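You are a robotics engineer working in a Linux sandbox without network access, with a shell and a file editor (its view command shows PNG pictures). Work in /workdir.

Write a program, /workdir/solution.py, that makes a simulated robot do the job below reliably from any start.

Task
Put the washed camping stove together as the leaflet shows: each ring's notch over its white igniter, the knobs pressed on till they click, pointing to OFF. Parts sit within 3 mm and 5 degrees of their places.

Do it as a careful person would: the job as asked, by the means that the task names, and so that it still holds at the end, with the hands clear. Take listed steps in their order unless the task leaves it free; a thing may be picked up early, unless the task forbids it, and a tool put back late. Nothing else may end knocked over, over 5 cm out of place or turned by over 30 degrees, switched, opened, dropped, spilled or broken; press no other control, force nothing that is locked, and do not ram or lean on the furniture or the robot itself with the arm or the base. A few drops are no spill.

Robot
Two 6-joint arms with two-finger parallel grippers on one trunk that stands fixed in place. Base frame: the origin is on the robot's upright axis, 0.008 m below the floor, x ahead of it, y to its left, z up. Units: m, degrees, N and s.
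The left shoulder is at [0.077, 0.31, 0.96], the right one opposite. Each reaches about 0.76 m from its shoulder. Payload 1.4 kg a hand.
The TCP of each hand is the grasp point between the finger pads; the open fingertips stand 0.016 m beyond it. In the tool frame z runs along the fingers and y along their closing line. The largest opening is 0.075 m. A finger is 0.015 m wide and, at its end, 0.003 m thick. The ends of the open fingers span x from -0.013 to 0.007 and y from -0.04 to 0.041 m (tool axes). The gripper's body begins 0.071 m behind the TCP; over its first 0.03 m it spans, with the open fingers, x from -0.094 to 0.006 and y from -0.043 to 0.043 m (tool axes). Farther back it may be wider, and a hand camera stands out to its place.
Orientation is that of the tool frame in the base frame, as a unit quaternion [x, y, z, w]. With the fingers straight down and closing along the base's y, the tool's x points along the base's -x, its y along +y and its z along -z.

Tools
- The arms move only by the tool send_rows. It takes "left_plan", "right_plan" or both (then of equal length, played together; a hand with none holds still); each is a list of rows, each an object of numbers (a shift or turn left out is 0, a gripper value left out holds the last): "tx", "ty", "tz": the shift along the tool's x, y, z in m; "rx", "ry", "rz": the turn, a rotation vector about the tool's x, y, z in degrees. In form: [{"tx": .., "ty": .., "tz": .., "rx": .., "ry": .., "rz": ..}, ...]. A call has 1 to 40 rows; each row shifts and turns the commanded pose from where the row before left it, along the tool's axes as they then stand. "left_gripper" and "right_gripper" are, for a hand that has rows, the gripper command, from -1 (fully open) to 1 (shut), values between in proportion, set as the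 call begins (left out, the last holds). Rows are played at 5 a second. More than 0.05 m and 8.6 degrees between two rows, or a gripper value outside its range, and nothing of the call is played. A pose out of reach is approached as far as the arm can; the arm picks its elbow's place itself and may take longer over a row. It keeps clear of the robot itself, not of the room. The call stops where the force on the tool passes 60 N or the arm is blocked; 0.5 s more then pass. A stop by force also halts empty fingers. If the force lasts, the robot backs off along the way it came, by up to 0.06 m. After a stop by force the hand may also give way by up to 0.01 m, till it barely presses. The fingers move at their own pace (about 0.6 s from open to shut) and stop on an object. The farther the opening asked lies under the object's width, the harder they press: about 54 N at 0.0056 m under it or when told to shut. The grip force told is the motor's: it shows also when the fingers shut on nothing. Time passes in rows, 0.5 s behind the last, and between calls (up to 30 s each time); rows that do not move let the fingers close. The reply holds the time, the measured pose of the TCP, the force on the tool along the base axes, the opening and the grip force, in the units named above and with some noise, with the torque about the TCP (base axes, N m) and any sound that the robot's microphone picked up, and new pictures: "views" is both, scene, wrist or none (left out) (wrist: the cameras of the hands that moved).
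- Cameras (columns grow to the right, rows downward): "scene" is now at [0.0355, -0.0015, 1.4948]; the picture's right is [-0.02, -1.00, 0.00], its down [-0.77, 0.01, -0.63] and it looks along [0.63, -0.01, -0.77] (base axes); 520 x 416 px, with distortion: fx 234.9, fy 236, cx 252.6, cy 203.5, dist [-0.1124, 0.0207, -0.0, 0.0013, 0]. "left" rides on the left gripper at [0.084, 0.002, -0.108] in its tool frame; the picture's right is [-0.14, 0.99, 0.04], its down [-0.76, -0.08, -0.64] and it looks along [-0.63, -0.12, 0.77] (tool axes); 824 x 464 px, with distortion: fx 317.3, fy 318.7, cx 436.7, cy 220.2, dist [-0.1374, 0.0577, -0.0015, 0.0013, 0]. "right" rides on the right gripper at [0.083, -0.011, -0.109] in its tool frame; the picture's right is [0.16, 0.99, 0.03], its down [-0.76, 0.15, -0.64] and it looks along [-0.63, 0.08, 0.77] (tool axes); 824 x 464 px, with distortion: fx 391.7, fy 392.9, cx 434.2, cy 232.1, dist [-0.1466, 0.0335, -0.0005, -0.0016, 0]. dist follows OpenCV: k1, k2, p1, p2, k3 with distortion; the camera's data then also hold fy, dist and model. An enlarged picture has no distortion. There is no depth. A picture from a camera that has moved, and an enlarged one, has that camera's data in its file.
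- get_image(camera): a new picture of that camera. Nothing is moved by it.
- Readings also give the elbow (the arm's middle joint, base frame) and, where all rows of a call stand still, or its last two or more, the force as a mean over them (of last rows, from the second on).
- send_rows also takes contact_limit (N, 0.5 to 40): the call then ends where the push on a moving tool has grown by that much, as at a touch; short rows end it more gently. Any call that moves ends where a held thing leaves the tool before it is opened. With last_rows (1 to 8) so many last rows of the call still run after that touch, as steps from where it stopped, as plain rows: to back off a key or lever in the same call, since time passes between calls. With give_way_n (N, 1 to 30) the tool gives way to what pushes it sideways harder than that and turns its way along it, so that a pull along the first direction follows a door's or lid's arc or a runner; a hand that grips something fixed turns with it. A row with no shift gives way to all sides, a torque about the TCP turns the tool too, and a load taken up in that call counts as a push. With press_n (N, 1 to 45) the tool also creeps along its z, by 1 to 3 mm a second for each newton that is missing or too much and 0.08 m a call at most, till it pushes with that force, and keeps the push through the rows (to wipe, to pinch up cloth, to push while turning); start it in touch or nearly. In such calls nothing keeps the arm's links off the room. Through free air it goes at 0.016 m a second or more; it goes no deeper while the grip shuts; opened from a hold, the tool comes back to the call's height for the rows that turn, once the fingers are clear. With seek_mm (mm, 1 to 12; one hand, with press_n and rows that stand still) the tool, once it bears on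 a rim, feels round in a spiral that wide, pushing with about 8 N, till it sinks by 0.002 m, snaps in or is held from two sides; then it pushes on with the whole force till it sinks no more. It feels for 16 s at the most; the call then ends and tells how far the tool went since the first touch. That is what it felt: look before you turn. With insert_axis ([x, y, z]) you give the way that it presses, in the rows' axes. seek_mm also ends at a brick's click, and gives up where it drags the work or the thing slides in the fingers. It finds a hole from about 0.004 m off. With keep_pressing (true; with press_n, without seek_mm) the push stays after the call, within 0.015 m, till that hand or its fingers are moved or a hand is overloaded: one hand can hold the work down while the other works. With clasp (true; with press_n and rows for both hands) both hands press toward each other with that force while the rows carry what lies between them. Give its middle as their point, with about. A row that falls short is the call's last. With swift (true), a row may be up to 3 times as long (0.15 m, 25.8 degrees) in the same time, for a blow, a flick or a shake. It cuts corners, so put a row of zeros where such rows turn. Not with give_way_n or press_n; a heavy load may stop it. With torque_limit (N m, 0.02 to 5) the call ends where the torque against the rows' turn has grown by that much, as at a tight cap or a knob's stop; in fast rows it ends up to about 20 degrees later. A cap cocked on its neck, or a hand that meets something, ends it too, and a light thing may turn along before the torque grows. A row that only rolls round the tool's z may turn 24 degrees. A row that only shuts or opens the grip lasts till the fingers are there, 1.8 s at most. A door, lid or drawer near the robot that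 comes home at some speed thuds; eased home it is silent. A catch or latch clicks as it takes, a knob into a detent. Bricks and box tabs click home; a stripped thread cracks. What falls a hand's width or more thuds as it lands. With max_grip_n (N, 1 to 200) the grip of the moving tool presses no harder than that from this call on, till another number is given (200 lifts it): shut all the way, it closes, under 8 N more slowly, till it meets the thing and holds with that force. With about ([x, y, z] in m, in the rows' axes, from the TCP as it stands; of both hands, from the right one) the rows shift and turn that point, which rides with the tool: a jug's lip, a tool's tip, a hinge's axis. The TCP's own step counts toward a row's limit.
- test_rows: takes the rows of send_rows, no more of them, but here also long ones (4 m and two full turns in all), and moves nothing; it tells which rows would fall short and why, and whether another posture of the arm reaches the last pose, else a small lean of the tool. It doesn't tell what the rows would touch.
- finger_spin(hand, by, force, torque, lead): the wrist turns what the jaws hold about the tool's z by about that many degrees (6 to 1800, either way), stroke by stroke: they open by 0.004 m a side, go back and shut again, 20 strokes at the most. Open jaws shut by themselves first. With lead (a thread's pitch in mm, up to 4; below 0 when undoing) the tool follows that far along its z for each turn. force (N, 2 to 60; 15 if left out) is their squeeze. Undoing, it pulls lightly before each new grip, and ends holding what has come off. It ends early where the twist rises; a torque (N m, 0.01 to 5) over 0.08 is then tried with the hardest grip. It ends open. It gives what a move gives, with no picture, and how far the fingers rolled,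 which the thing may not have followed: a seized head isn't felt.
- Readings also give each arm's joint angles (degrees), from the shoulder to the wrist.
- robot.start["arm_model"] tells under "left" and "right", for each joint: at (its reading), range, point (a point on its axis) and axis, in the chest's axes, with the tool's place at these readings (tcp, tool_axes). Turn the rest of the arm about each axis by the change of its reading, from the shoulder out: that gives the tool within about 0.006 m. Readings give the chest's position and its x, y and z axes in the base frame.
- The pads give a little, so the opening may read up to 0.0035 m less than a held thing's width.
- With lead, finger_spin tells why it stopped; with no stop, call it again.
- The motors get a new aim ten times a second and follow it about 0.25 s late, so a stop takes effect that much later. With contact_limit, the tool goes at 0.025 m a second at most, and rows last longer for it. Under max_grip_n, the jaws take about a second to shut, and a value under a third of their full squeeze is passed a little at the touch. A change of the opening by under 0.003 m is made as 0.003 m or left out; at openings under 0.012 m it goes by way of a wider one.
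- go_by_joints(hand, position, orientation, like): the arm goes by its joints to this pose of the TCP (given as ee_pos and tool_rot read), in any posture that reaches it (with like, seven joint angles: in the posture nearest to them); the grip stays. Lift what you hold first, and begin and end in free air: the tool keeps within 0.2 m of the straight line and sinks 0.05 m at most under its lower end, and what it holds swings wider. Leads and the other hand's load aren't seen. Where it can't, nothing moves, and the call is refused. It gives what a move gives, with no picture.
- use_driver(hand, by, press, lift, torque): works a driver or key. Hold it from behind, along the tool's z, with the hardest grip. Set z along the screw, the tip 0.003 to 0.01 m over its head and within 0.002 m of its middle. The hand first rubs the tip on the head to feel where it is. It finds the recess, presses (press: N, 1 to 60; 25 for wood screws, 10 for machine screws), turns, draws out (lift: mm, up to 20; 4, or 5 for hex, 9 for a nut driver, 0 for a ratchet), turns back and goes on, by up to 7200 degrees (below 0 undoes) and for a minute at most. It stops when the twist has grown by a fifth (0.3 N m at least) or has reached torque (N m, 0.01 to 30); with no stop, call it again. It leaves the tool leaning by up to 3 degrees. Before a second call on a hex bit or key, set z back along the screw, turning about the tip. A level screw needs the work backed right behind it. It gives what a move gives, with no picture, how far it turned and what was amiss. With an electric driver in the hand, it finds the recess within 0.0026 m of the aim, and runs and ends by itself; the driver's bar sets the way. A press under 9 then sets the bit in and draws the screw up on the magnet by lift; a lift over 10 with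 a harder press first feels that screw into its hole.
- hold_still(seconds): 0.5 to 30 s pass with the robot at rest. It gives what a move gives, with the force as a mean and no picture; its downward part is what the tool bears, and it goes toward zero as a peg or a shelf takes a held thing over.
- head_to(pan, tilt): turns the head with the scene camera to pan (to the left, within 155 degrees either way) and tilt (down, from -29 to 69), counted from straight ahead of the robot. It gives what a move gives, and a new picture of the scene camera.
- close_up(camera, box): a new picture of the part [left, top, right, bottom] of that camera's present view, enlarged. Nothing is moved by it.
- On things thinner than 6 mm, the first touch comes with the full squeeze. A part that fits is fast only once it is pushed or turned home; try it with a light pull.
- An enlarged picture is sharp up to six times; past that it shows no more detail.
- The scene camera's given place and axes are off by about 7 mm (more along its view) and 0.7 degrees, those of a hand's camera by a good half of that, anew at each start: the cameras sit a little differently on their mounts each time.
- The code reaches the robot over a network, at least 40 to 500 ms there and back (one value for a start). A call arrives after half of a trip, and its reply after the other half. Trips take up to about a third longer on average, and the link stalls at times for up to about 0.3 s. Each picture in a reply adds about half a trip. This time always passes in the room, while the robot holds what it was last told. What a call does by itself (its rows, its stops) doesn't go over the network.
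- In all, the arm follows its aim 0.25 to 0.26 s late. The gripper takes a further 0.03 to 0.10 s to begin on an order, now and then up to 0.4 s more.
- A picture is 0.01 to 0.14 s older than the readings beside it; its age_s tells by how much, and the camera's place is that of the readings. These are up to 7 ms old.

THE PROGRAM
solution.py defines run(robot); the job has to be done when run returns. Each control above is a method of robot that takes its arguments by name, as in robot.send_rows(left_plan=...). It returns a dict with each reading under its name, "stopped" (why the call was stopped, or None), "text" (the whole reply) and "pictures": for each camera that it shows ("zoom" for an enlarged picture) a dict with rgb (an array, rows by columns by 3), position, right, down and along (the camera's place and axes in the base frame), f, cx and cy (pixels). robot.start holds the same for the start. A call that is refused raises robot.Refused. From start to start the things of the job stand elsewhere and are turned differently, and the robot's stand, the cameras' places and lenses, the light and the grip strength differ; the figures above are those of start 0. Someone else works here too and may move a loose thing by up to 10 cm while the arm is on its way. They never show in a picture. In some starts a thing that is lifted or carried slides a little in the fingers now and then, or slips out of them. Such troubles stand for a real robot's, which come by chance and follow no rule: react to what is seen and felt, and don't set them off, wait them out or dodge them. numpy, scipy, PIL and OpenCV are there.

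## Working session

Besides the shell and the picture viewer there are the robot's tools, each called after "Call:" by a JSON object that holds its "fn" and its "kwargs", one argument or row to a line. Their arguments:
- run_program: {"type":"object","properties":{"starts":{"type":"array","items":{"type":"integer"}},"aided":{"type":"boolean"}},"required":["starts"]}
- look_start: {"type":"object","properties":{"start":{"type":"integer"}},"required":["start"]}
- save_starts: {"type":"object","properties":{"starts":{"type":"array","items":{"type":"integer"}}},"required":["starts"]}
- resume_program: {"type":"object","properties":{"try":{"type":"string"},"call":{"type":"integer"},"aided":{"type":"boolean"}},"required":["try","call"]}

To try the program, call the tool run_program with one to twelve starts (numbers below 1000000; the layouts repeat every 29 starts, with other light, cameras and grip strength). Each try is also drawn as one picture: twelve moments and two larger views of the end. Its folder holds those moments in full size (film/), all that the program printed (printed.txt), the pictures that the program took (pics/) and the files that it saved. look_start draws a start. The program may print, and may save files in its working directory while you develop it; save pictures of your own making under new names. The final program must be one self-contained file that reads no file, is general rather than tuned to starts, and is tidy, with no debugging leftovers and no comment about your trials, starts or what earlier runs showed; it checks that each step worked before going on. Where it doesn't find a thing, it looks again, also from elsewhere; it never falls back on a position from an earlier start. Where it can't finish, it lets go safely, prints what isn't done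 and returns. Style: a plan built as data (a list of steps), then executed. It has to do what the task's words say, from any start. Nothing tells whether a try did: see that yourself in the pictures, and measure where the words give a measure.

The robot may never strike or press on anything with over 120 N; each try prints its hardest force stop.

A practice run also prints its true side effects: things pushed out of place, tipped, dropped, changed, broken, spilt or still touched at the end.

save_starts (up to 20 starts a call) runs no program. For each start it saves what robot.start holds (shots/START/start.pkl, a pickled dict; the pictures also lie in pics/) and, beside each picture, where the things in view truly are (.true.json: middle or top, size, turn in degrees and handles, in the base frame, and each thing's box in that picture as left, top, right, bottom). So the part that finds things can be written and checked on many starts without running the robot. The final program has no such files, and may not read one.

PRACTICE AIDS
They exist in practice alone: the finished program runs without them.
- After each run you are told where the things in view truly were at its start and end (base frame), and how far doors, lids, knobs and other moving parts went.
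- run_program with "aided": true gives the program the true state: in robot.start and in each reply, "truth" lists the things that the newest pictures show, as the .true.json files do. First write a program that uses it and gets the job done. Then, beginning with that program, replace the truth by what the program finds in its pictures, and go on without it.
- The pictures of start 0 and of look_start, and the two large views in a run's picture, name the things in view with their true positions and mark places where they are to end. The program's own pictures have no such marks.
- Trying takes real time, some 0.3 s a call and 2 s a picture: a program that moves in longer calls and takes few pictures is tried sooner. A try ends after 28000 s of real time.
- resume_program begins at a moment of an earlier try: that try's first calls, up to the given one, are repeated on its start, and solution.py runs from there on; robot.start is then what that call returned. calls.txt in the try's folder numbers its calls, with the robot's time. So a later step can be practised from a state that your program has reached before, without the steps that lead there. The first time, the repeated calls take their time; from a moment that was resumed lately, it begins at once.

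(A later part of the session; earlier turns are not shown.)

Call:
{"fn": "run_program", "kwargs": {
  "starts": [3],
  "aided": true
}}

```text
start 3: the program ran to its end; ended at 2 s after 13 calls; force stops 0; side effects: none; picture: runs/004_start3/film.png
truly, at the start (base frame, m): medium burner ring middle [0.496, 0.155, 0.744], turned -15.0 degrees; medium burner cap middle [0.449, 0.216, 0.737], turned 50.0 degrees; pan support middle [0.458, 0.541, 0.755], turned -141.0 degrees; small burner ring middle [0.67, -0.283, 0.744], turned 129.0 degrees; small burner cap middle [0.514, 0.049, 0.737], turned -139.0 degrees; pan support middle [0.658, 0.594, 0.755], turned -80.0 degrees; large burner ring middle [0.535, -0.145, 0.744], turned -57.0 degrees; large burner cap middle [0.494, -0.033, 0.737], turned -71.0 degrees; pan support middle [0.738, -0.108, 0.755], turned 65.0 degrees; stove knob middle [0.442, 0.322, 0.744], turned -29.0 degrees; stove knob middle [0.628, -0.219, 0.744], turned 53.0 degrees; stove knob middle [0.46, 0.062, 0.744], turned 136.0 degrees
truly, at the end (base frame, m): medium burner ring middle [0.496, 0.155, 0.744], turned -15.0 degrees; medium burner cap middle [0.449, 0.216, 0.737], turned 50.0 degrees; pan support middle [0.458, 0.541, 0.755], turned -141.0 degrees; small burner ring middle [0.67, -0.283, 0.744], turned 129.0 degrees; small burner cap middle [0.514, 0.049, 0.737], turned -139.0 degrees; pan support middle [0.658, 0.594, 0.755], turned -80.0 degrees; large burner ring middle [0.535, -0.145, 0.744], turned -57.0 degrees; large burner cap middle [0.494, -0.033, 0.737], turned -71.0 degrees; pan support middle [0.738, -0.108, 0.755], turned 65.0 degrees; stove knob middle [0.442, 0.322,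 0.744], turned -29.0 degrees; stove knob middle [0.628, -0.219, 0.744], turned 53.0 degrees; stove knob middle [0.46, 0.062, 0.744], turned 136.0 degrees
ge_s': 0.089, 'rgb': (417, 520, 3)} 9.32 times; it has an f, cx and cy of its own
{'position': array([0.0311, 0.0105, 1.4901]), 'right': array([ 0.1352, -0.9908,  0.    ]), 'down': array([-0.8026, -0.1095, -0.5864]), 'along': array([ 0.581 ,  0.0793, -0.81  ]), 'f': 796.8, 'cx': 347.9, 'cy': 290.4, 'age_s': 0.109, 'rgb': (417, 520, 3)} 3.19 times; it has an f, cx and cy of its own
{'position': array([0.0311, 0.0105, 1.4901]), 'right': array([ 0.1352, -0.9908,  0.    ]), 'down': array([-0.8026, -0.1095, -0.5864]), 'along': array([ 0.581 ,  0.0793, -0.81  ]), 'f': 1700.2, 'cx': 719.1, 'cy': 416.5, 'age_s': 0.12, 'rgb': (417, 520, 3)} 6.81 times; it has an f, cx and cy of its own
{'position': array([0.0311, 0.0105, 1.4901]), 'right': array([ 0.1352, -0.9908,  0.    ]), 'down': array([-0.8026, -0.1095, -0.5864]), 'along': array([ 0.581 ,  0.0793, -0.81  ]), 'f': 1718.5, 'cx': 444.1, 'cy': 417.2, 'age_s': 0.106, 'rgb': (417, 520, 3)} 6.88 times; it has an f, cx and cy of its own
{'position': array([0.0311, 0.0105, 1.4901]), 'right': array([ 0.1352, -0.9908,  0.    ]), 'down': array([-0.8026, -0.1095, -0.5864]), 'along': array([ 0.581 ,  0.0793, -0.81  ]), 'f': 1721.1, 'cx': 131.7, 'cy': 417.2, 'age_s': 0.093, 'rgb': (417, 520, 3)} 6.89 times; it has an f, cx and cy of its own
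{'position': array([0.0311, 0.0105, 1.4901]), 'right': array([ 0.1352, -0.9908,  0.    ]), 'down': array([-0.8026, -0.1095, -0.5864]), 'along': array([ 0.581 ,  0.0793, -0.81  ]), 'f': 999.1, 'cx': 761.4, 'cy': 249.6, 'age_s': 0.113, 'rgb': (417, 520, 3)} 4.00 times; it has an f, cx and cy of its own
{'position': array([0.0311, 0.0105, 1.4901]), 'right': array([ 0.1352, -0.9908,  0.    ]), 'down': array([-0.8026, -0.1095, -0.5864]), 'along': array([ 0.581 ,  0.0793, -0.81  ]), 'f': 1600.0, 'cx': 561.7, 'cy': 94.4, 'age_s': 0.1, 'rgb': (417, 520, 3)} 6.41 times; it has an f, cx and cy of its own
{'position': array([0.0311, 0.0105, 1.4901]), 'right': array([ 0.1352, -0.9908,  0.    ]), 'down': array([-0.8026, -0.1095, -0.5864]), 'along': array([ 0.581 ,  0.0793, -0.81  ]), 'f': 1430.6, 'cx': 66.2, 'cy': 121.4, 'age_s': 0.087, 'rgb': (417, 520, 3)} 5.73 times; it has an f, cx and cy of its own
{'position': array([0.0311, 0.0105, 1.4901]), 'right': array([ 0.1352, -0.9908,  0.    ]), 'down': array([-0.8026, -0.1095, -0.5864]), 'along': array([ 0.581 ,  0.0793, -0.81  ]), 'f': 1583.6, 'cx': -212.5, 'cy': 370.1, 'age_s': 0.117, 'rgb': (417, 520, 3)} 6.34 times; it has an f, cx and cy of its own
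```

```bash
cd /workdir; ls -R runs/004_start3 | head -70; head -c 3000 runs/004_start3/printed.txt; cat > dev/mont.py <<'E'
import sys,numpy as np,PIL.Image as I
def mont(fs,out,n=3,scale=1):
    L=[np.array(I.open(f).convert('RGB')) if isinstance(f,str) else f for f in fs]
    h=max(a.shape[0] for a in L);w=max(a.shape[1] for a in L)
    L=[np.pad(a,((0,h-a.shape[0]),(0,w-a.shape[1]),(0,0))) for a in L]
    while len(L)%n: L.append(L[0]*0)
    im=I.fromarray(np.vstack([np.hstack(L[i:i+n]) for i in range(0,len(L),n)]))
    if scale!=1: im=im.resize((int(im.width*scale),int(im.height*scale)),I.LANCZOS)
    im.save(out)
if __name__=='__main__':
    mont(sys.argv[4:],sys.argv[1],int(sys.argv[2]),float(sys.argv[3]))
E
python3 dev/mont.py v/a.png 4 1 runs/004_start3/pics/*zoom*.png
```

```text
runs/004_start3:
calls.txt
film
film.png
pics
printed.txt
solution.py
z.pkl

runs/004_start3/film:
00_0s.png
01_0s.png
02_0s.png
03_0s.png
04_0s.png
05_0s.png
06_2s.png
07_2s.png
08_2s.png
09_2s.png
10_2s.png
11_2s.png

runs/004_start3/pics:
000_left.json
000_left.png
000_right.json
000_right.png
000_scene.json
000_scene.png
001_zoom.json
001_zoom.png
002_zoom.json
002_zoom.png
003_zoom.json
003_zoom.png
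004_zoom.json
004_zoom.png
005_zoom.json
005_zoom.png
006_zoom.json
006_zoom.png
007_zoom.json
007_zoom.png
008_zoom.json
008_zoom.png
009_zoom.json
009_zoom.png
010_zoom.json
010_zoom.png
011_zoom.json
011_zoom.png
012_zoom.json
012_zoom.png
013_zoom.json
013_zoom.png
[{'name': 'medium burner ring', 'centre': [0.496, 0.155, 0.744], 'size': [0.048, 0.048, 0.026], 'yaw': -15.0, 'tilt': 0, 'foot_top_z': [0.731, 0.757]}, {'name': 'medium burner cap', 'centre': [0.449, 0.216, 0.737], 'size': [0.053, 0.053, 0.012], 'yaw': 50.0, 'tilt': 0, 'foot_top_z': [0.731, 0.743]}, {'name': 'pan support', 'centre': [0.458, 0.541, 0.755], 'size': [0.136, 0.136, 0.047], 'yaw': -141.0, 'tilt': 0, 'foot_top_z': [0.731, 0.778]}, {'name': 'small burner ring', 'centre': [0.67, -0.283, 0.744], 'size': [0.04, 0.04, 0.026], 'yaw': 129.0, 'tilt': 0, 'foot_top_z': [0.731, 0.757]}, {'name': 'small burner cap', 'centre': [0.514, 0.049, 0.737], 'size': [0.044, 0.044, 0.012], 'yaw': -139.0, 'tilt': 0, 'foot_top_z': [0.731, 0.743]}, {'name': 'pan support', 'centre': [0.658, 0.594, 0.755], 'size': [0.136, 0.136, 0.047], 'yaw': -80.0, 'tilt': 0, 'foot_top_z': [0.731, 0.778]}, {'name': 'large burner ring', 'centre': [0.535, -0.145, 0.744], 'size': [0.057, 0.057, 0.026], 'yaw': -57.0, 'tilt': 0, 'foot_top_z': [0.731, 0.757]}, {'name': 'large burner cap', 'centre': [0.494, -0.033, 0.737], 'size': [0.061, 0.061, 0.012], 'yaw': -71.0, 'tilt': 0, 'foot_top_z': [0.731, 0.743]}, {'name': 'pan support', 'centre': [0.738, -0.108, 0.755], 'size': [0.136, 0.136, 0.047], 'yaw': 65.0, 'tilt': 0, 'foot_top_z': [0.731, 0.778]}, {'name': 'stove knob', 'centre': [0.442, 0.322, 0.744], 'size': [0.038, 0.038, 0.026], 'yaw': -29.0, 'tilt': 0, 'foot_top_z': [0.731, 0.757]}, {'name': 'stove knob', 'centre': [0.628, -0.219, 0.744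], 'size': [0.038, 0.038, 0.026], 'yaw': 53.0, 'tilt': 0, 'foot_top_z': [0.731, 0.757]}, {'name': 'stove knob', 'centre': [0.46, 0.062, 0.744], 'size': [0.038, 0.038, 0.026], 'yaw': 136.0, 'tilt': 0, 'foot_top_z': [0.731, 0.757]}]
{'position': array([0.0311, 0.0105, 1.4901]), 'right': array([ 0.1352, -0.9908,  0.    ]), 'down': array([-0.8026, -0.1095, -0.5864]), 'along': array([ 0.581 ,  0.0793, -0.81  ]), 'f': 1138.1, 'cx': 480.8, 'cy': 654.3, 'age_s': 0.099, 'rgb': (417, 520, 3)} 4.56 times; it has an f, cx and cy of its own
{'position': array([0.0311, 0.0105, 1.4901]), 'right': array([ 0.1352, -0.9908,  0.    ]), 'down': array([-0.8026, -0.1095, -0.5864]), 'along': array([ 0.581 ,  0.0793, -0.81  ]), 'f': 2248.8, 'cx': 898.7, 'cy': 1178.8, 'age_s': 0.119, 'rgb': (417, 520, 3)} 9.00 times; it has an f, cx and cy of its own
{'position': array([0.0311, 0.0105, 1.4901]), 'right': array([ 0.1352, -0.9908,  0.    ]), 'down': array([-0.8026, -0.1095, -0.5864]), 'along': array([ 0.581 ,  0.0793, -0.81  ]), 'f': 2308.4, 'cx': 488.0, 'cy': 1198.1, 'age_s': 0.106, 'rgb': (417, 520, 3)} 9.24 times; it has an f, cx and cy of its own
{'position': array([0.0311, 0.0105, 1.4901]), 'right': array([ 0.1352, -0.9908,  0.    ]), 'down': array([-0.8026, -0.1095, -0.5864]), 'along': array([ 0.581 ,  0.0793, -0.81  ]), 'f': 2270.7, 'cx': 900.0, 'cy': 904.1, 'age_s': 0.092, 'rgb': (417, 520, 3)} 9.09 times; it has an f, cx and cy of its own
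{'position': array([0.031
```

View /workdir/v/a.png

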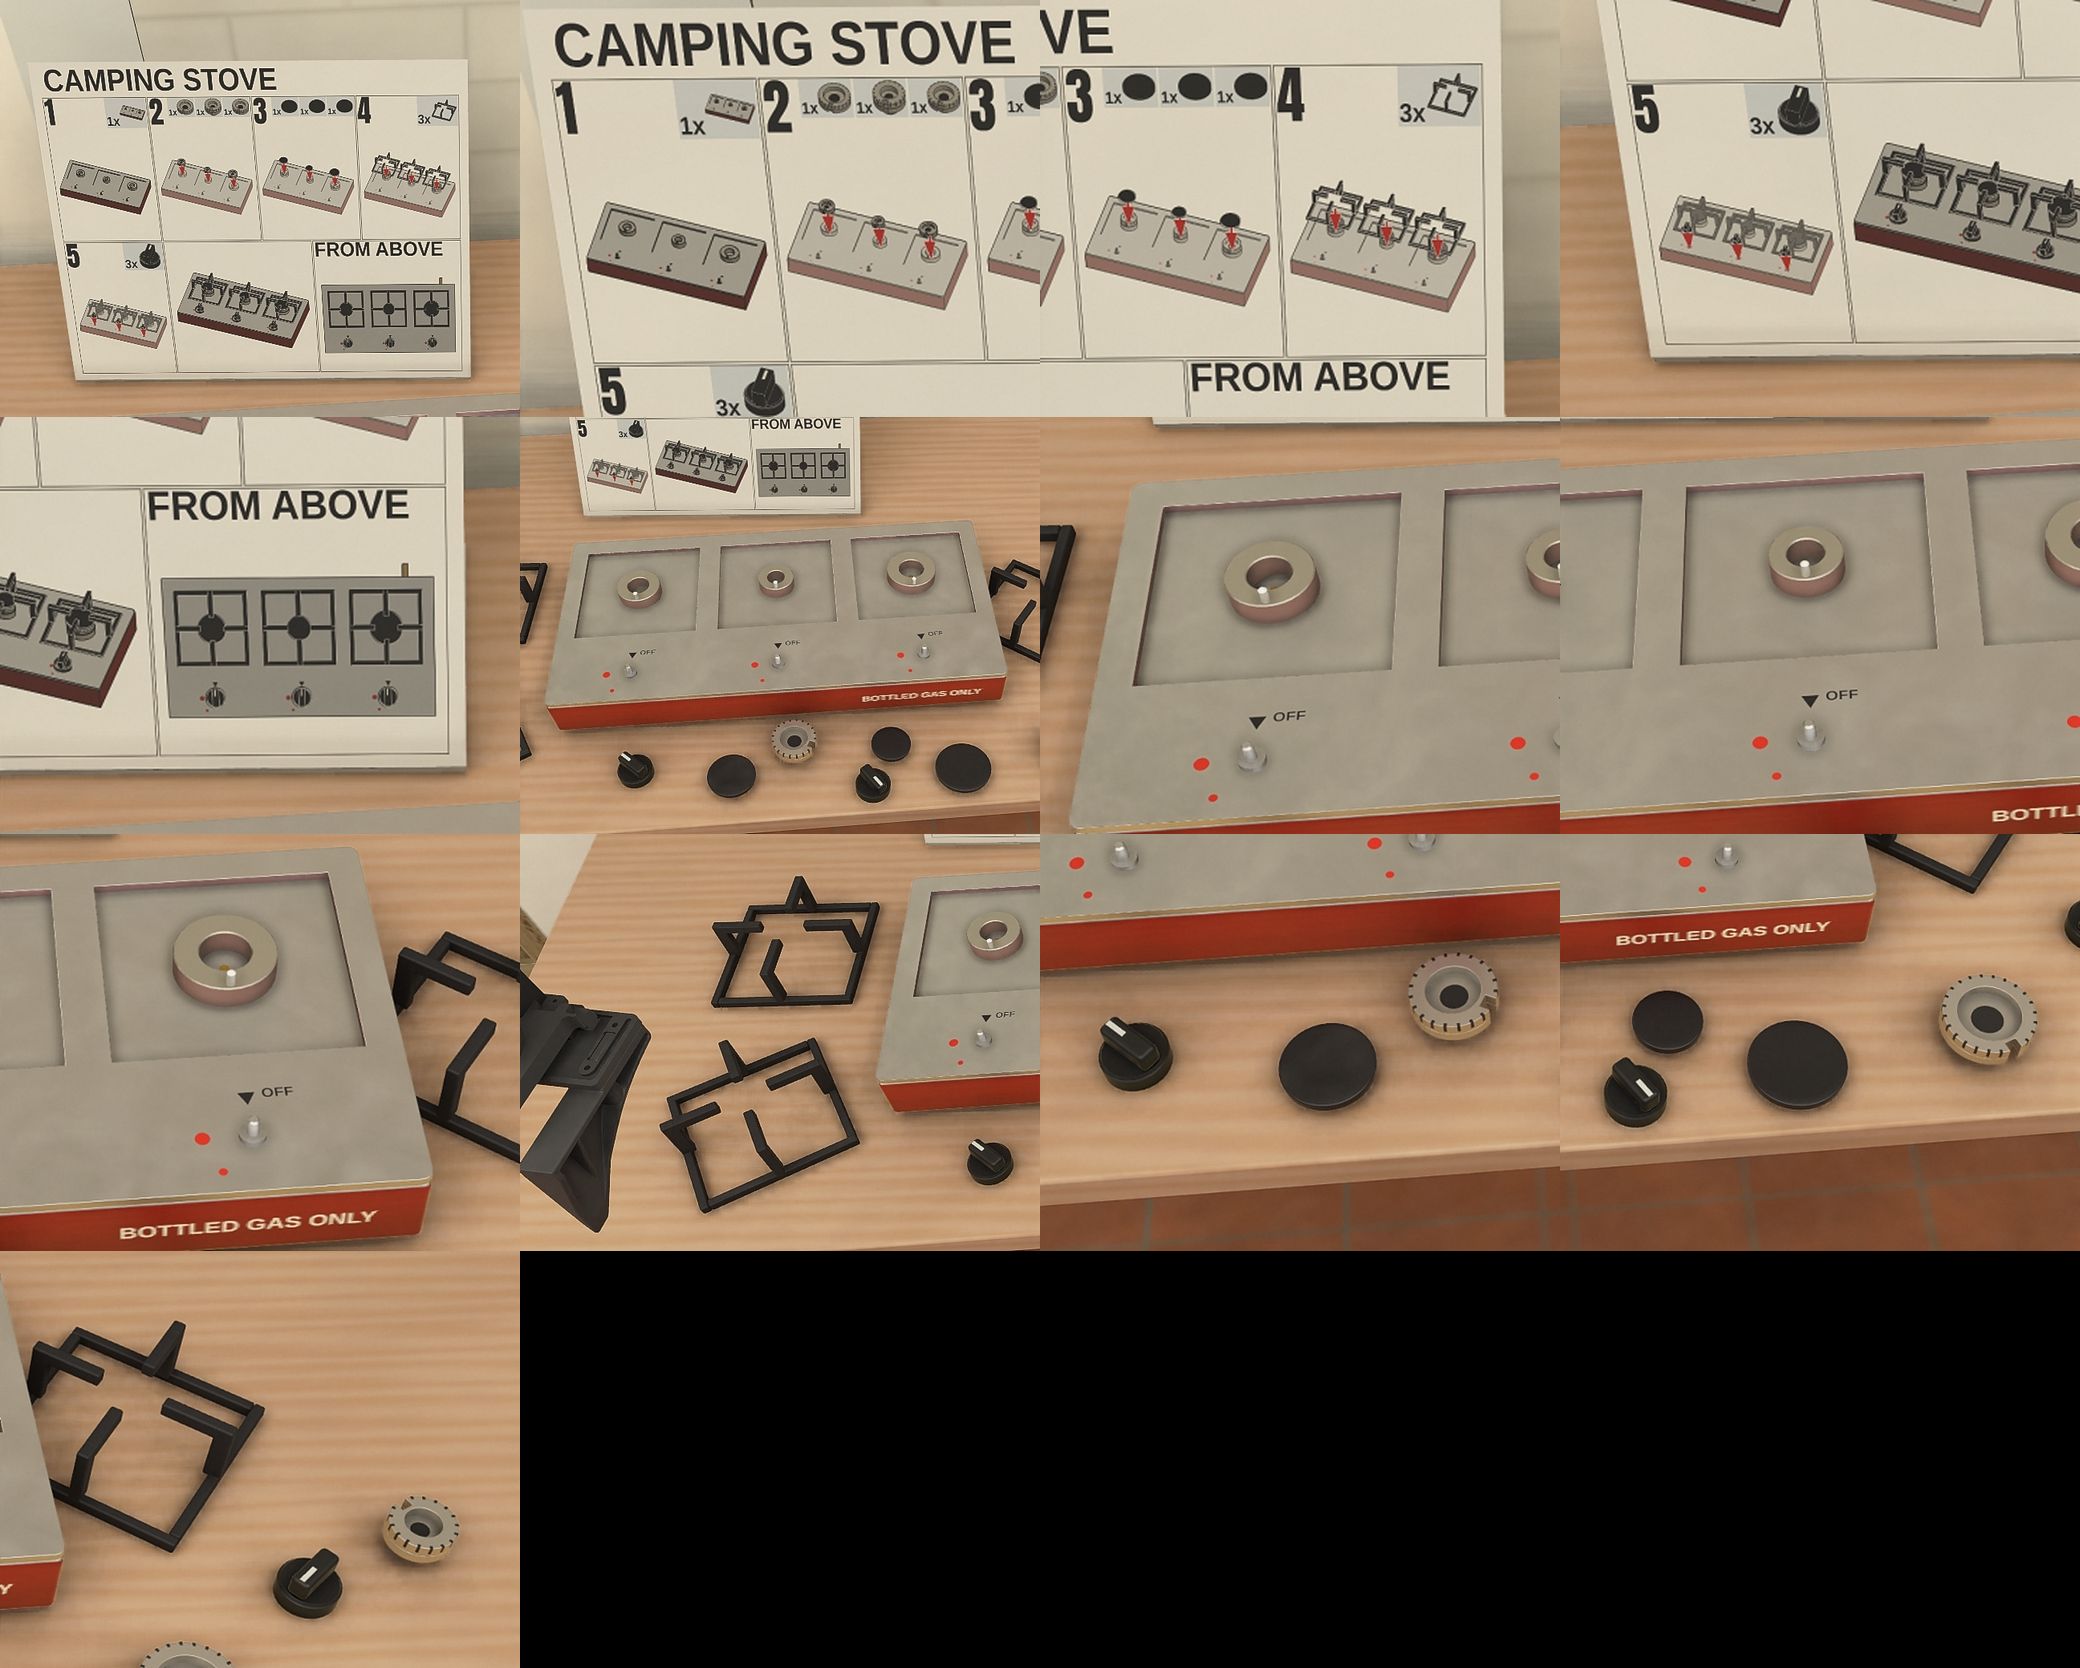

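```bash
cd /workdir; cat > dev/kin0.py <<'E'
import pickle,numpy as np
from scipy.spatial.transform import Rotation as Rot
np.set_printoptions(precision=4,suppress=True,linewidth=150)
for s in [0,1,3,4]:
    d=pickle.load(open(f'shots/{s}/start.pkl','rb'))
    for h in ['left','right']:
        m=d['arm_model'][h]
        idx=[0,1,3,4,5,6]
        at=np.radians(m['at'])[idx];P=np.array(m['point'])[idx];A=np.array(m['axis'])[idx]
        q=np.radians([0,0,90,0,90,0])
        R=np.eye(3);t=np.zeros(3);PP=[];AA=[]
        for i in range(6):
            PP.append(R@P[i]+t);AA.append(R@A[i])
            Ri=Rot.from_rotvec(A[i]/np.linalg.norm(A[i])*(q[i]-at[i])).as_matrix()
            t=t+R@(P[i]-Ri@P[i]);R=R@Ri
        print(s,h,m['at']);
        if s in(0,3):print(np.hstack([PP,AA]))
        print('tcp',R@m['tcp']+t,(R@np.array(m['tool_axes']).T).ravel())
E
python3 dev/kin0.py; cat runs/004_start3/calls.txt | head -3
```

```text
0 left [-29.39, 5.4, 0.0, 97.25, 76.98, 90.56, -29.26]
[[ 0.06    0.3    -0.0409  0.      0.     -1.    ]
 [ 0.08    0.3     0.     -0.      1.      0.    ]
 [ 0.08    0.3     0.264  -0.      1.      0.    ]
 [ 0.325   0.3     0.324  -0.      1.     -0.    ]
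 [ 0.399   0.3     0.3634 -0.     -0.      1.    ]
 [ 0.4343  0.3     0.3239 -1.     -0.     -0.0001]]
tcp [0.5653 0.3001 0.28  ] [ 0.     -0.      1.     -0.0001  1.      0.     -1.     -0.0001  0.0001]
0 right [30.47, 14.54, 0.0, 86.38, 78.89, 89.84, 30.29]
[[ 0.06   -0.3    -0.0409  0.      0.      1.    ]
 [ 0.08   -0.2999  0.     -0.      1.      0.    ]
 [ 0.08   -0.2999  0.264  -0.      1.      0.    ]
 [ 0.325  -0.3     0.3241 -0.      1.      0.    ]
 [ 0.399  -0.2999  0.3635  0.0002  0.     -1.    ]
 [ 0.4343 -0.3     0.3241  1.     -0.0001  0.0001]]
tcp [ 0.5653 -0.3     0.2801] [ 0.0001  0.0001  1.     -0.      1.     -0.0001 -1.     -0.      0.0001]
1 left [29.58, 13.8, 0.0, 82.22, 83.89, 90.13, 29.52]
tcp [0.5653 0.3    0.2799] [-0.0001 -0.0001  1.      0.      1.      0.0001 -1.      0.     -0.0001]
1 right [26.4, 7.7, 0.0, 96.06, 76.18, 89.8, 26.4]
tcp [ 0.5652 -0.3     0.28  ] [ 0.     -0.0001  1.      0.0001  1.      0.0001 -1.      0.0001  0.    ]
3 left [-37.94, 4.87, 0.0, 100.93, 73.89, 90.67, -37.77]
[[ 0.06    0.3    -0.0409  0.      0.     -1.    ]
 [ 0.08    0.3     0.     -0.0001  1.      0.    ]
 [ 0.0801  0.3     0.264  -0.0001  1.      0.    ]
 [ 0.3251  0.3     0.3239 -0.0001  1.      0.    ]
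 [ 0.399   0.3     0.3634  0.0001  0.      1.    ]
 [ 0.4343  0.3     0.3239 -1.     -0.0001  0.0001]]
tcp [0.5653 0.3    0.2799] [-0.0001 -0.0001  1.      0.0001  1.      0.0001 -1.      0.0001 -0.0001]
3 right [-28.52, 5.02, 0.0, 93.72, 80.84, 90.58, -28.53]
[[ 0.06   -0.3    -0.0409  0.      0.      1.    ]
 [ 0.08   -0.2999  0.     -0.0001  1.      0.    ]
 [ 0.08   -0.2999  0.264  -0.0001  1.     -0.    ]
 [ 0.325  -0.2999  0.324  -0.0001  1.     -0.    ]
 [ 0.399  -0.3     0.3635  0.0001  0.     -1.    ]
 [ 0.4343 -0.2999  0.324   1.      0.0001 -0.    ]]
tcp [ 0.5654 -0.3     0.28  ] [-0.     -0.0001  1.      0.0001  1.      0.0001 -1.      0.0001 -0.    ]
4 left [-9.72, 7.08, 0.0, 97.12, 76.0, 90.77, -9.65]
tcp [0.5654 0.3    0.28  ] [-0.0001 -0.      1.     -0.      1.      0.     -1.      0.     -0.0001]
4 right [-7.78, 5.66, 0.0, 88.81, 85.52, 89.82, -8.17]
tcp [ 0.5653 -0.3     0.2801] [-0.     -0.0001  1.      0.0001  1.      0.0001 -1.      0.0001  0.    ]
1 0.1 s close_up
2 0.2 s close_up
3 0.3 s close_up
```

Call:
{"fn": "save_starts", "kwargs": {
  "starts": [29,30,32,33,48,50,58,61,62,77,79,87,116,145]
}}

```text
shots/29: start.pkl, pics/000_scene.true.json, pics/000_right.true.json, pics/000_left.true.json
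shots/30: start.pkl, pics/000_scene.true.json, pics/000_right.true.json, pics/000_left.true.json
shots/32: start.pkl, pics/000_scene.true.json, pics/000_right.true.json, pics/000_left.true.json
shots/33: start.pkl, pics/000_scene.true.json, pics/000_right.true.json, pics/000_left.true.json
shots/48: start.pkl, pics/000_scene.true.json, pics/000_right.true.json, pics/000_left.true.json
shots/50: start.pkl, pics/000_scene.true.json, pics/000_right.true.json, pics/000_left.true.json
shots/58: start.pkl, pics/000_scene.true.json, pics/000_right.true.json, pics/000_left.true.json
shots/61: start.pkl, pics/000_scene.true.json, pics/000_right.true.json, pics/000_left.true.json
shots/62: start.pkl, pics/000_scene.true.json, pics/000_right.true.json, pics/000_left.true.json
shots/77: start.pkl, pics/000_scene.true.json, pics/000_right.true.json, pics/000_left.true.json
shots/79: start.pkl, pics/000_scene.true.json, pics/000_right.true.json, pics/000_left.true.json
shots/87: start.pkl, pics/000_scene.true.json, pics/000_right.true.json, pics/000_left.true.json
shots/116: start.pkl, pics/000_scene.true.json, pics/000_right.true.json, pics/000_left.true.json
shots/145: start.pkl, pics/000_scene.true.json, pics/000_right.true.json, pics/000_left.true.json
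```

```bash
cd /workdir; cat > dev/lay.py <<'E'
import pickle,json,numpy as np,os
def things(s):
    T={}
    for c in ['scene','left','right']:
        for t in json.load(open(f'/workdir/shots/{s}/pics/000_{c}.true.json'))['things']:
            T[(t['name'],tuple(t['centre']))]=t
    return [T[k] for k in sorted(T)]
if __name__=='__main__':
  for s in [0,29,58,87,116,145,3,32,61,4,33,62,19,48,77,21,50,79]:
    print(s,' '.join(f"{''.join(w[0] for w in t['name'].split())}({t['centre'][0]:.2f},{t['centre'][1]:.2f},{t['yaw']:.0f})"+(str(t['size'][0]) if 'camp' in t['name'] else '') for t in things(s)))
  import cv2
  im=np.full((700,1500,3),255,np.uint8)
  px=lambda x,y:(int(750-y*1000),int(950-x*1000))
  col={'ring':(0,160,255),'cap':(0,0,0),'knob':(255,0,0),'support':(0,160,0),'stove':(0,0,255)}
  for s in map(int,os.listdir('shots')):
    for t in things(s):
        cv2.circle(im,px(*t['centre'][:2]),4,col[t['name'].split()[-1]],-1)
  for y in(.3,-.3):
    for r in(.3,.4,.5,.6,.7): cv2.circle(im,px(.06,y),int(r*1000),(150,150,150),1)
  cv2.imwrite('v/a.png',im)
E
python3 dev/lay.py
```

```text
0 cs(0.65,0.07,-98)0.463 lbc(0.45,0.11,-72) lbr(0.49,-0.42,15) mbc(0.45,0.02,-111) mbr(0.49,0.27,-93) ps(0.61,0.56,-28) ps(0.70,-0.33,121) ps(0.74,0.46,139) sbc(0.41,-0.36,18) sbr(0.55,-0.30,-165) sk(0.39,-0.20,-54) sk(0.42,-0.10,-20) sk(0.49,0.18,113)
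29 lbc(0.45,0.11,-72) lbr(0.49,-0.42,15) mbc(0.45,0.02,-111) mbr(0.49,0.27,-93) ps(0.61,0.56,-28) ps(0.70,-0.33,121) ps(0.74,0.46,139) sbc(0.41,-0.36,18) sbr(0.55,-0.30,-165) sk(0.39,-0.20,-54) sk(0.42,-0.10,-20) sk(0.49,0.18,113)
58 lbc(0.45,0.11,-72) lbr(0.49,-0.42,15) mbc(0.45,0.02,-111) mbr(0.49,0.27,-93) ps(0.61,0.56,-28) ps(0.70,-0.33,121) ps(0.74,0.46,139) sbc(0.41,-0.36,18) sbr(0.55,-0.30,-165) sk(0.39,-0.20,-54) sk(0.42,-0.10,-20) sk(0.49,0.18,113)
87 lbc(0.45,0.11,-72) lbr(0.49,-0.42,15) mbc(0.45,0.02,-111) mbr(0.49,0.27,-93) ps(0.61,0.56,-28) ps(0.70,-0.33,121) ps(0.74,0.46,139) sbc(0.41,-0.36,18) sbr(0.55,-0.30,-165) sk(0.39,-0.20,-54) sk(0.42,-0.10,-20) sk(0.49,0.18,113)
116 lbc(0.45,0.11,-72) lbr(0.49,-0.42,15) mbc(0.45,0.02,-111) mbr(0.49,0.27,-93) ps(0.61,0.56,-28) ps(0.70,-0.33,121) ps(0.74,0.46,139) sbc(0.41,-0.36,18) sbr(0.55,-0.30,-165) sk(0.39,-0.20,-54) sk(0.42,-0.10,-20) sk(0.49,0.18,113)
145 cs(0.65,0.07,-98)0.463 lbc(0.45,0.11,-72) lbr(0.49,-0.42,15) mbc(0.45,0.02,-111) mbr(0.49,0.27,-93) ps(0.61,0.56,-28) ps(0.70,-0.33,121) ps(0.74,0.46,139) sbc(0.41,-0.36,18) sbr(0.55,-0.30,-165) sk(0.39,-0.20,-54) sk(0.42,-0.10,-20) sk(0.49,0.18,113)
3 lbc(0.49,-0.03,-71) lbr(0.54,-0.14,-57) mbc(0.45,0.22,50) mbr(0.50,0.15,-15) ps(0.46,0.54,-141) ps(0.66,0.59,-80) ps(0.74,-0.11,65) sbc(0.51,0.05,-139) sbr(0.67,-0.28,129) sk(0.44,0.32,-29) sk(0.46,0.06,136) sk(0.63,-0.22,53)
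32 lbc(0.49,-0.03,-71) lbr(0.54,-0.15,-57) mbc(0.45,0.22,50) mbr(0.50,0.15,-15) ps(0.46,0.54,-141) ps(0.66,0.59,-80) ps(0.74,-0.11,65) sbc(0.51,0.05,-139) sbr(0.67,-0.28,129) sk(0.44,0.32,-29) sk(0.46,0.06,136) sk(0.63,-0.22,53)
61 lbc(0.49,-0.03,-71) lbr(0.54,-0.15,-57) mbc(0.45,0.22,50) mbr(0.50,0.15,-15) ps(0.46,0.54,-141) ps(0.66,0.59,-80) ps(0.74,-0.11,65) sbc(0.51,0.05,-139) sbr(0.67,-0.28,129) sk(0.44,0.32,-29) sk(0.46,0.06,136) sk(0.63,-0.22,53)
4 lbc(0.45,0.02,-166) lbr(0.41,-0.57,-110) mbc(0.51,0.17,154) mbr(0.33,-0.27,37) ps(0.55,-0.44,171) ps(0.56,0.37,-86) ps(0.73,0.28,-175) sbc(0.40,-0.37,-106) sbr(0.54,-0.57,174) sk(0.39,-0.19,-18) sk(0.52,0.23,-34) sk(0.59,0.20,-48)
33 lbc(0.45,0.02,-166) lbr(0.41,-0.57,-110) mbc(0.51,0.17,154) mbr(0.33,-0.27,37) ps(0.55,-0.44,171) ps(0.56,0.37,-86) ps(0.73,0.28,-175) sbc(0.40,-0.37,-106) sbr(0.54,-0.57,174) sk(0.39,-0.19,-18) sk(0.52,0.23,-34) sk(0.59,0.20,-48)
62 lbc(0.45,0.02,-166) lbr(0.41,-0.57,-110) mbc(0.51,0.17,154) mbr(0.33,-0.27,37) ps(0.55,-0.44,171) ps(0.56,0.37,-86) ps(0.73,0.28,-175) sbc(0.40,-0.37,-106) sbr(0.54,-0.57,174) sk(0.39,-0.19,-18) sk(0.52,0.23,-34) sk(0.59,0.20,-48)
19 lbc(0.39,0.13,36) lbr(0.34,-0.43,3) mbc(0.37,0.26,107) mbr(0.40,-0.14,172) ps(0.46,0.49,174) ps(0.54,-0.35,-168) ps(0.69,0.45,164) sbc(0.41,-0.27,152) sbr(0.42,-0.33,-93) sk(0.39,0.01,-133) sk(0.47,-0.47,-16) sk(0.54,0.34,51)
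48 cs(0.59,0.06,-92)0.48 lbc(0.39,0.13,36) lbr(0.34,-0.43,3) mbc(0.37,0.26,107) mbr(0.40,-0.14,172) ps(0.46,0.49,174) ps(0.54,-0.35,-168) ps(0.69,0.45,164) sbc(0.41,-0.27,152) sbr(0.42,-0.33,-93) sk(0.39,0.01,-133) sk(0.47,-0.47,-16) sk(0.54,0.34,51)
77 lbc(0.39,0.13,36) lbr(0.34,-0.43,3) mbc(0.37,0.26,107) mbr(0.40,-0.14,172) ps(0.46,0.49,174) ps(0.54,-0.35,-168) ps(0.69,0.45,164) sbc(0.41,-0.27,152) sbr(0.42,-0.33,-93) sk(0.39,0.01,-133) sk(0.47,-0.47,-16) sk(0.54,0.34,51)
21 lbc(0.47,-0.03,-96) lbr(0.49,0.27,143) mbc(0.49,0.14,80) mbr(0.55,-0.28,-63) ps(0.59,0.42,106) ps(0.71,-0.47,0) ps(0.80,0.35,1) sbc(0.49,-0.21,11) sbr(0.46,-0.36,149) sk(0.50,-0.10,155) sk(0.51,0.08,114) sk(0.68,-0.33,102)
50 lbc(0.47,-0.03,-96) lbr(0.49,0.27,143) mbc(0.49,0.14,80) mbr(0.55,-0.28,-63) ps(0.59,0.42,106) ps(0.71,-0.47,0) ps(0.80,0.35,1) sbc(0.49,-0.21,11) sbr(0.46,-0.36,149) sk(0.50,-0.10,155) sk(0.51,0.08,114) sk(0.68,-0.33,102)
79 lbc(0.47,-0.03,-96) lbr(0.49,0.27,143) mbc(0.49,0.14,80) mbr(0.55,-0.28,-63) ps(0.59,0.42,106) ps(0.71,-0.47,0) ps(0.80,0.35,1) sbc(0.49,-0.21,11) sbr(0.46,-0.36,149) sk(0.50,-0.10,155) sk(0.51,0.08,114) sk(0.68,-0.33,102)
```

View /workdir/v/a.png

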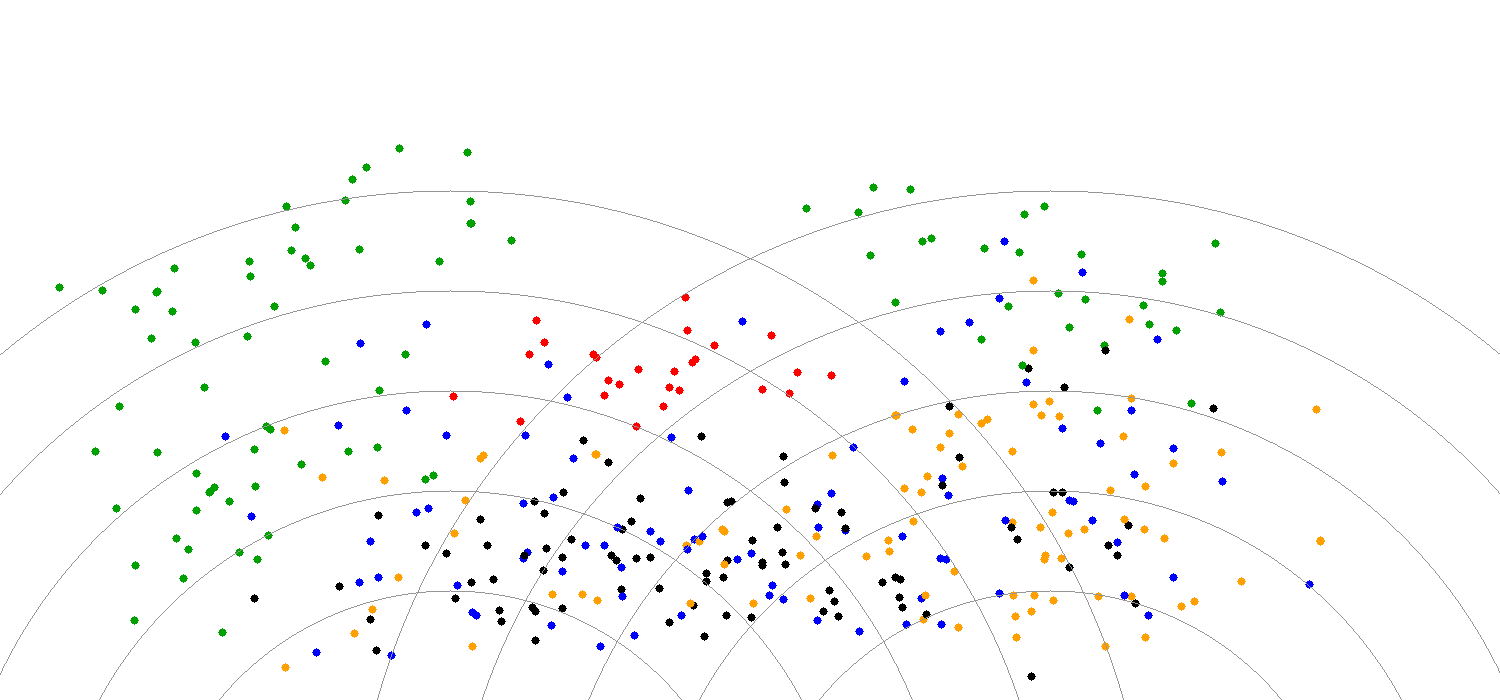

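```bash
cd /workdir; cat > dev/base.py <<'E'
import numpy as np, pickle, os
from scipy.spatial.transform import Rotation as Rot
np.set_printoptions(precision=4,suppress=True,linewidth=170)
def pose(R=None,p=(0,0,0)):
    T=np.eye(4)
    if R is not None: T[:3,:3]=R
    T[:3,3]=p; return T
def rv(v): return Rot.from_rotvec(v).as_matrix()
def lg(R): return Rot.from_matrix(R).as_rotvec()
inv=np.linalg.inv
def tool(p,yaw,lean):
    return pose(rv([0,0,np.radians(yaw)])@rv([0,-np.radians(lean),0])@np.diag([-1.,1,-1]),p)
def read(r,h): return pose(Rot.from_quat(r[h+'_tool_rot']).as_matrix(),r[h+'_ee_pos'])
def rows(A,B,step=.04,turn=8):
    w=lg(A[:3,:3].T@B[:3,:3]);d=B[:3,3]-A[:3,3]
    n=int(max(1,np.ceil(np.linalg.norm(d)/step),np.ceil(np.degrees(np.linalg.norm(w))/turn)))
    out=[]
    for i in range(n):
        R=A[:3,:3]@rv(w*i/n);t=R.T@d/n;r=np.degrees(w)/n
        out.append(dict(zip(['tx','ty','tz','rx','ry','rz'],map(float,[*t,*r]))))
    return out
def err(A,B): return np.r_[(B[:3,3]-A[:3,3])*1000,np.degrees(lg(B[:3,:3]@A[:3,:3].T))].round(1)
class Bot:
    def __init__(s,robot):
        s.r=robot;s.last=robot.start;s.cmd={h:read(robot.start,h) for h in('left','right')};s.log=[]
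    def go(s,h,T,step=.04,turn=8,still=0,grip=None,quiet=False,**k):
        R=rows(s.cmd[h],T,step,turn)+[{}]*still
        if grip is not None:k[h+'_gripper']=grip
        for i in range(0,len(R),40):
            s.last=s.r.send_rows(**{h+'_plan':R[i:i+40]},**k)
        s.cmd[h]=T
        if not quiet: print(h,'t',s.last['time_s'],'err',err(T,read(s.last,h)),'F',s.last[h+'_ft_force'],'q',s.last[h+'_joint angles'],'w',s.last[h+'_width'],s.last['stopped'])
        return s.last
    def pic(s,c,box=None,tag=''):
        r=s.r.get_image(camera=c) if box is None else s.r.close_up(camera=c,box=[int(b) for b in box])
        p=dict(list(r['pictures'].values())[0]);p.update(cam=c,tag=tag,box=box,truth=r.get('truth'),state={k:v for k,v in s.last.items() if k not in('pictures','text','arm_model')})
        s.log.append(p);return p
    def save(s): pickle.dump(s.log,open('log.pkl','wb'))
def proj(p,X):
    X=np.atleast_2d(X)-p['position'];z=X@p['along'];x=X@p['right']/z;y=X@p['down']/z
    if 'dist' in p:
        k1,k2,p1,p2,k3=p['dist'];r=x*x+y*y;g=1+k1*r+k2*r*r+k3*r**3
        x,y=x*g+2*p1*x*y+p2*(r+2*x*x),y*g+p1*(r+2*y*y)+2*p2*x*y
    return np.c_[x*p['f']+p['cx'],y*p.get('fy',p['f'])+p['cy']]
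E
cat > solution.py <<'E'
import sys,os; sys.path.insert(0,'/workdir/dev')
from base import *
def run(robot):
    print(os.getcwd())
    b=Bot(robot);h='left'
    for i in range(3): b.go(h,b.cmd[h])
    print(b.last['text'])
    T=tool([.5,.2,.88],0,20)
    b.go(h,T)
    for i in range(3): b.go(h,T)
    for ax in range(3):
        print('axis',ax)
        T0=read(b.last,h)
        for d in [1,1,1,1,1,1,1,1,-1,-1,-1,-1,-1,-1,-1,-1]:
            T=T.copy();T[ax,3]+=d*.002;b.go(h,T,quiet=True);print(d,err(T0,read(b.last,h)),err(T,read(b.last,h)),b.last[h+'_ft_force'])
    r=robot.get_image(camera='left');print(r.keys(),r['text'])
    p=b.pic('scene');b.pic(h)
    u=proj(p,T[:3,3]+[-.04,0,.06])[0]
    b.pic('scene',[u[0]-50,u[1]-40,u[0]+50,u[1]+40])
    print(robot.test_rows(left_plan=[dict(tz=.1),dict(tx=-.3)]))
    b.save()
E
```

```text
(no output)
```

Call:
{"fn": "run_program", "kwargs": {
  "starts": [3],
  "aided": true
}}

```text
start 3: the program ran to its end; ended at 46 s after 60 calls; force stops 0; side effects: none; picture: runs/006_start3/film.png
truly, at the start (base frame, m): medium burner ring middle [0.496, 0.155, 0.744], turned -15.0 degrees; medium burner cap middle [0.449, 0.216, 0.737], turned 50.0 degrees; pan support middle [0.458, 0.541, 0.755], turned -141.0 degrees; small burner ring middle [0.67, -0.283, 0.744], turned 129.0 degrees; small burner cap middle [0.514, 0.049, 0.737], turned -139.0 degrees; pan support middle [0.658, 0.594, 0.755], turned -80.0 degrees; large burner ring middle [0.535, -0.145, 0.744], turned -57.0 degrees; large burner cap middle [0.494, -0.033, 0.737], turned -71.0 degrees; pan support middle [0.738, -0.108, 0.755], turned 65.0 degrees; stove knob middle [0.442, 0.322, 0.744], turned -29.0 degrees;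 stove knob middle [0.628, -0.219, 0.744], turned 53.0 degrees; stove knob middle [0.46, 0.062, 0.744], turned 136.0 degrees
truly, at the end (base frame, m): medium burner ring middle [0.496, 0.155, 0.744], turned -15.0 degrees; medium burner cap middle [0.449, 0.216, 0.737], turned 50.0 degrees; pan support middle [0.458, 0.541, 0.755], turned -141.0 degrees; small burner ring middle [0.67, -0.283, 0.744], turned 129.0 degrees; small burner cap middle [0.514, 0.049, 0.737], turned -139.0 degrees; pan support middle [0.658, 0.594, 0.755], turned -80.0 degrees; large burner ring middle [0.535, -0.145, 0.744], turned -57.0 degrees; large burner cap middle [0.494, -0.033, 0.737], turned -71.0 degrees; pan support middle [0.738, -0.108, 0.755], turned 65.0 degrees; stove knob middle [0.442, 0.322, 0.744], turned -29.0 degrees; stove knob middle [0.628, -0.219, 0.744], turned 53.0 degrees; stove knob middle [0.46, 0.062, 0.744], turned 136.0 degrees; camping stove middle [0.669, 0.206, 0.771], turned -77.0 degrees
 0.8 -0.1  0.2 -0.1] [1.4, 0.5, 0.1]
-1 [ 0.6 -2.2  1.3  0.   0.   0. ] [ 0.  -1.1  2.3 -0.2 -0.1 -0.2] [3.9, -1.2, 1.1]
dict_keys(['stopped', 'text', 'taken', 'truth', 'pictures']) taken
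{'stopped': None, 'text': "left hand would fall short: row 2 (row 2: the arm can't take that pose from this posture; short by 0.21 m and 0.0 degrees; no clear posture reaches the last pose from here)", 'left hand would fall short': "row 2 (row 2: the arm can't take that pose from this posture; short by 0.21 m and 0.0 degrees; no clear posture reaches the last pose from here)", 'truth': [{'name': 'medium burner ring', 'centre': [0.496, 0.155, 0.744], 'size': [0.048, 0.048, 0.026], 'yaw': -15.0, 'tilt': 0, 'foot_top_z': [0.731, 0.757]}, {'name': 'medium burner cap', 'centre': [0.449, 0.216, 0.737], 'size': [0.053, 0.053, 0.012], 'yaw': 50.0, 'tilt': 0, 'foot_top_z': [0.731, 0.743]}, {'name': 'pan support', 'centre': [0.458, 0.541, 0.755], 'size': [0.136, 0.136, 0.047], 'yaw': -141.0, 'tilt': 0, 'foot_top_z': [0.731, 0.778]}, {'name': 'small burner ring', 'centre': [0.67, -0.283, 0.744], 'size': [0.04, 0.04, 0.026], 'yaw': 129.0, 'tilt': 0, 'foot_top_z': [0.731, 0.757]}, {'name': 'small burner cap', 'centre': [0.514, 0.049, 0.737], 'size': [0.044, 0.044, 0.012], 'yaw': -139.0, 'tilt': 0, 'foot_top_z': [0.731, 0.743]}, {'name': 'pan support', 'centre': [0.658, 0.594, 0.755], 'size': [0.136, 0.136, 0.047], 'yaw': -80.0, 'tilt': 0, 'foot_top_z': [0.731, 0.778]}, {'name': 'large burner ring', 'centre': [0.535, -0.145, 0.744], 'size': [0.057, 0.057, 0.026], 'yaw': -57.0, 'tilt': 0, 'foot_top_z': [0.731, 0.757]}, {'name': 'large burner cap', 'centre': [0.494, -0.033, 0.737], 'size': [0.061, 0.061, 0.012], 'yaw': -71.0, 'tilt': 0, 'foot_top_z': [0.731, 0.743]}, {'name': 'pan support', 'centre': [0.738, -0.108, 0.755], 'size': [0.136, 0.136, 0.047], 'yaw': 65.0, 'tilt': 0, 'foot_top_z': [0.731, 0.778]}, {'name': 'stove knob', 'centre': [0.442, 0.322, 0.744], 'size': [0.038, 0.038,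 0.026], 'yaw': -29.0, 'tilt': 0, 'foot_top_z': [0.731, 0.757]}, {'name': 'stove knob', 'centre': [0.628, -0.219, 0.744], 'size': [0.038, 0.038, 0.026], 'yaw': 53.0, 'tilt': 0, 'foot_top_z': [0.731, 0.757]}, {'name': 'stove knob', 'centre': [0.46, 0.062, 0.744], 'size': [0.038, 0.038, 0.026], 'yaw': 136.0, 'tilt': 0, 'foot_top_z': [0.731, 0.757]}, {'name': 'camping stove', 'centre': [0.669, 0.206, 0.771], 'size': [0.507, 0.276, 0.079], 'yaw': -77.0, 'tilt': 0, 'foot_top_z': [0.731, 0.81]}], 'pictures': {}}
```

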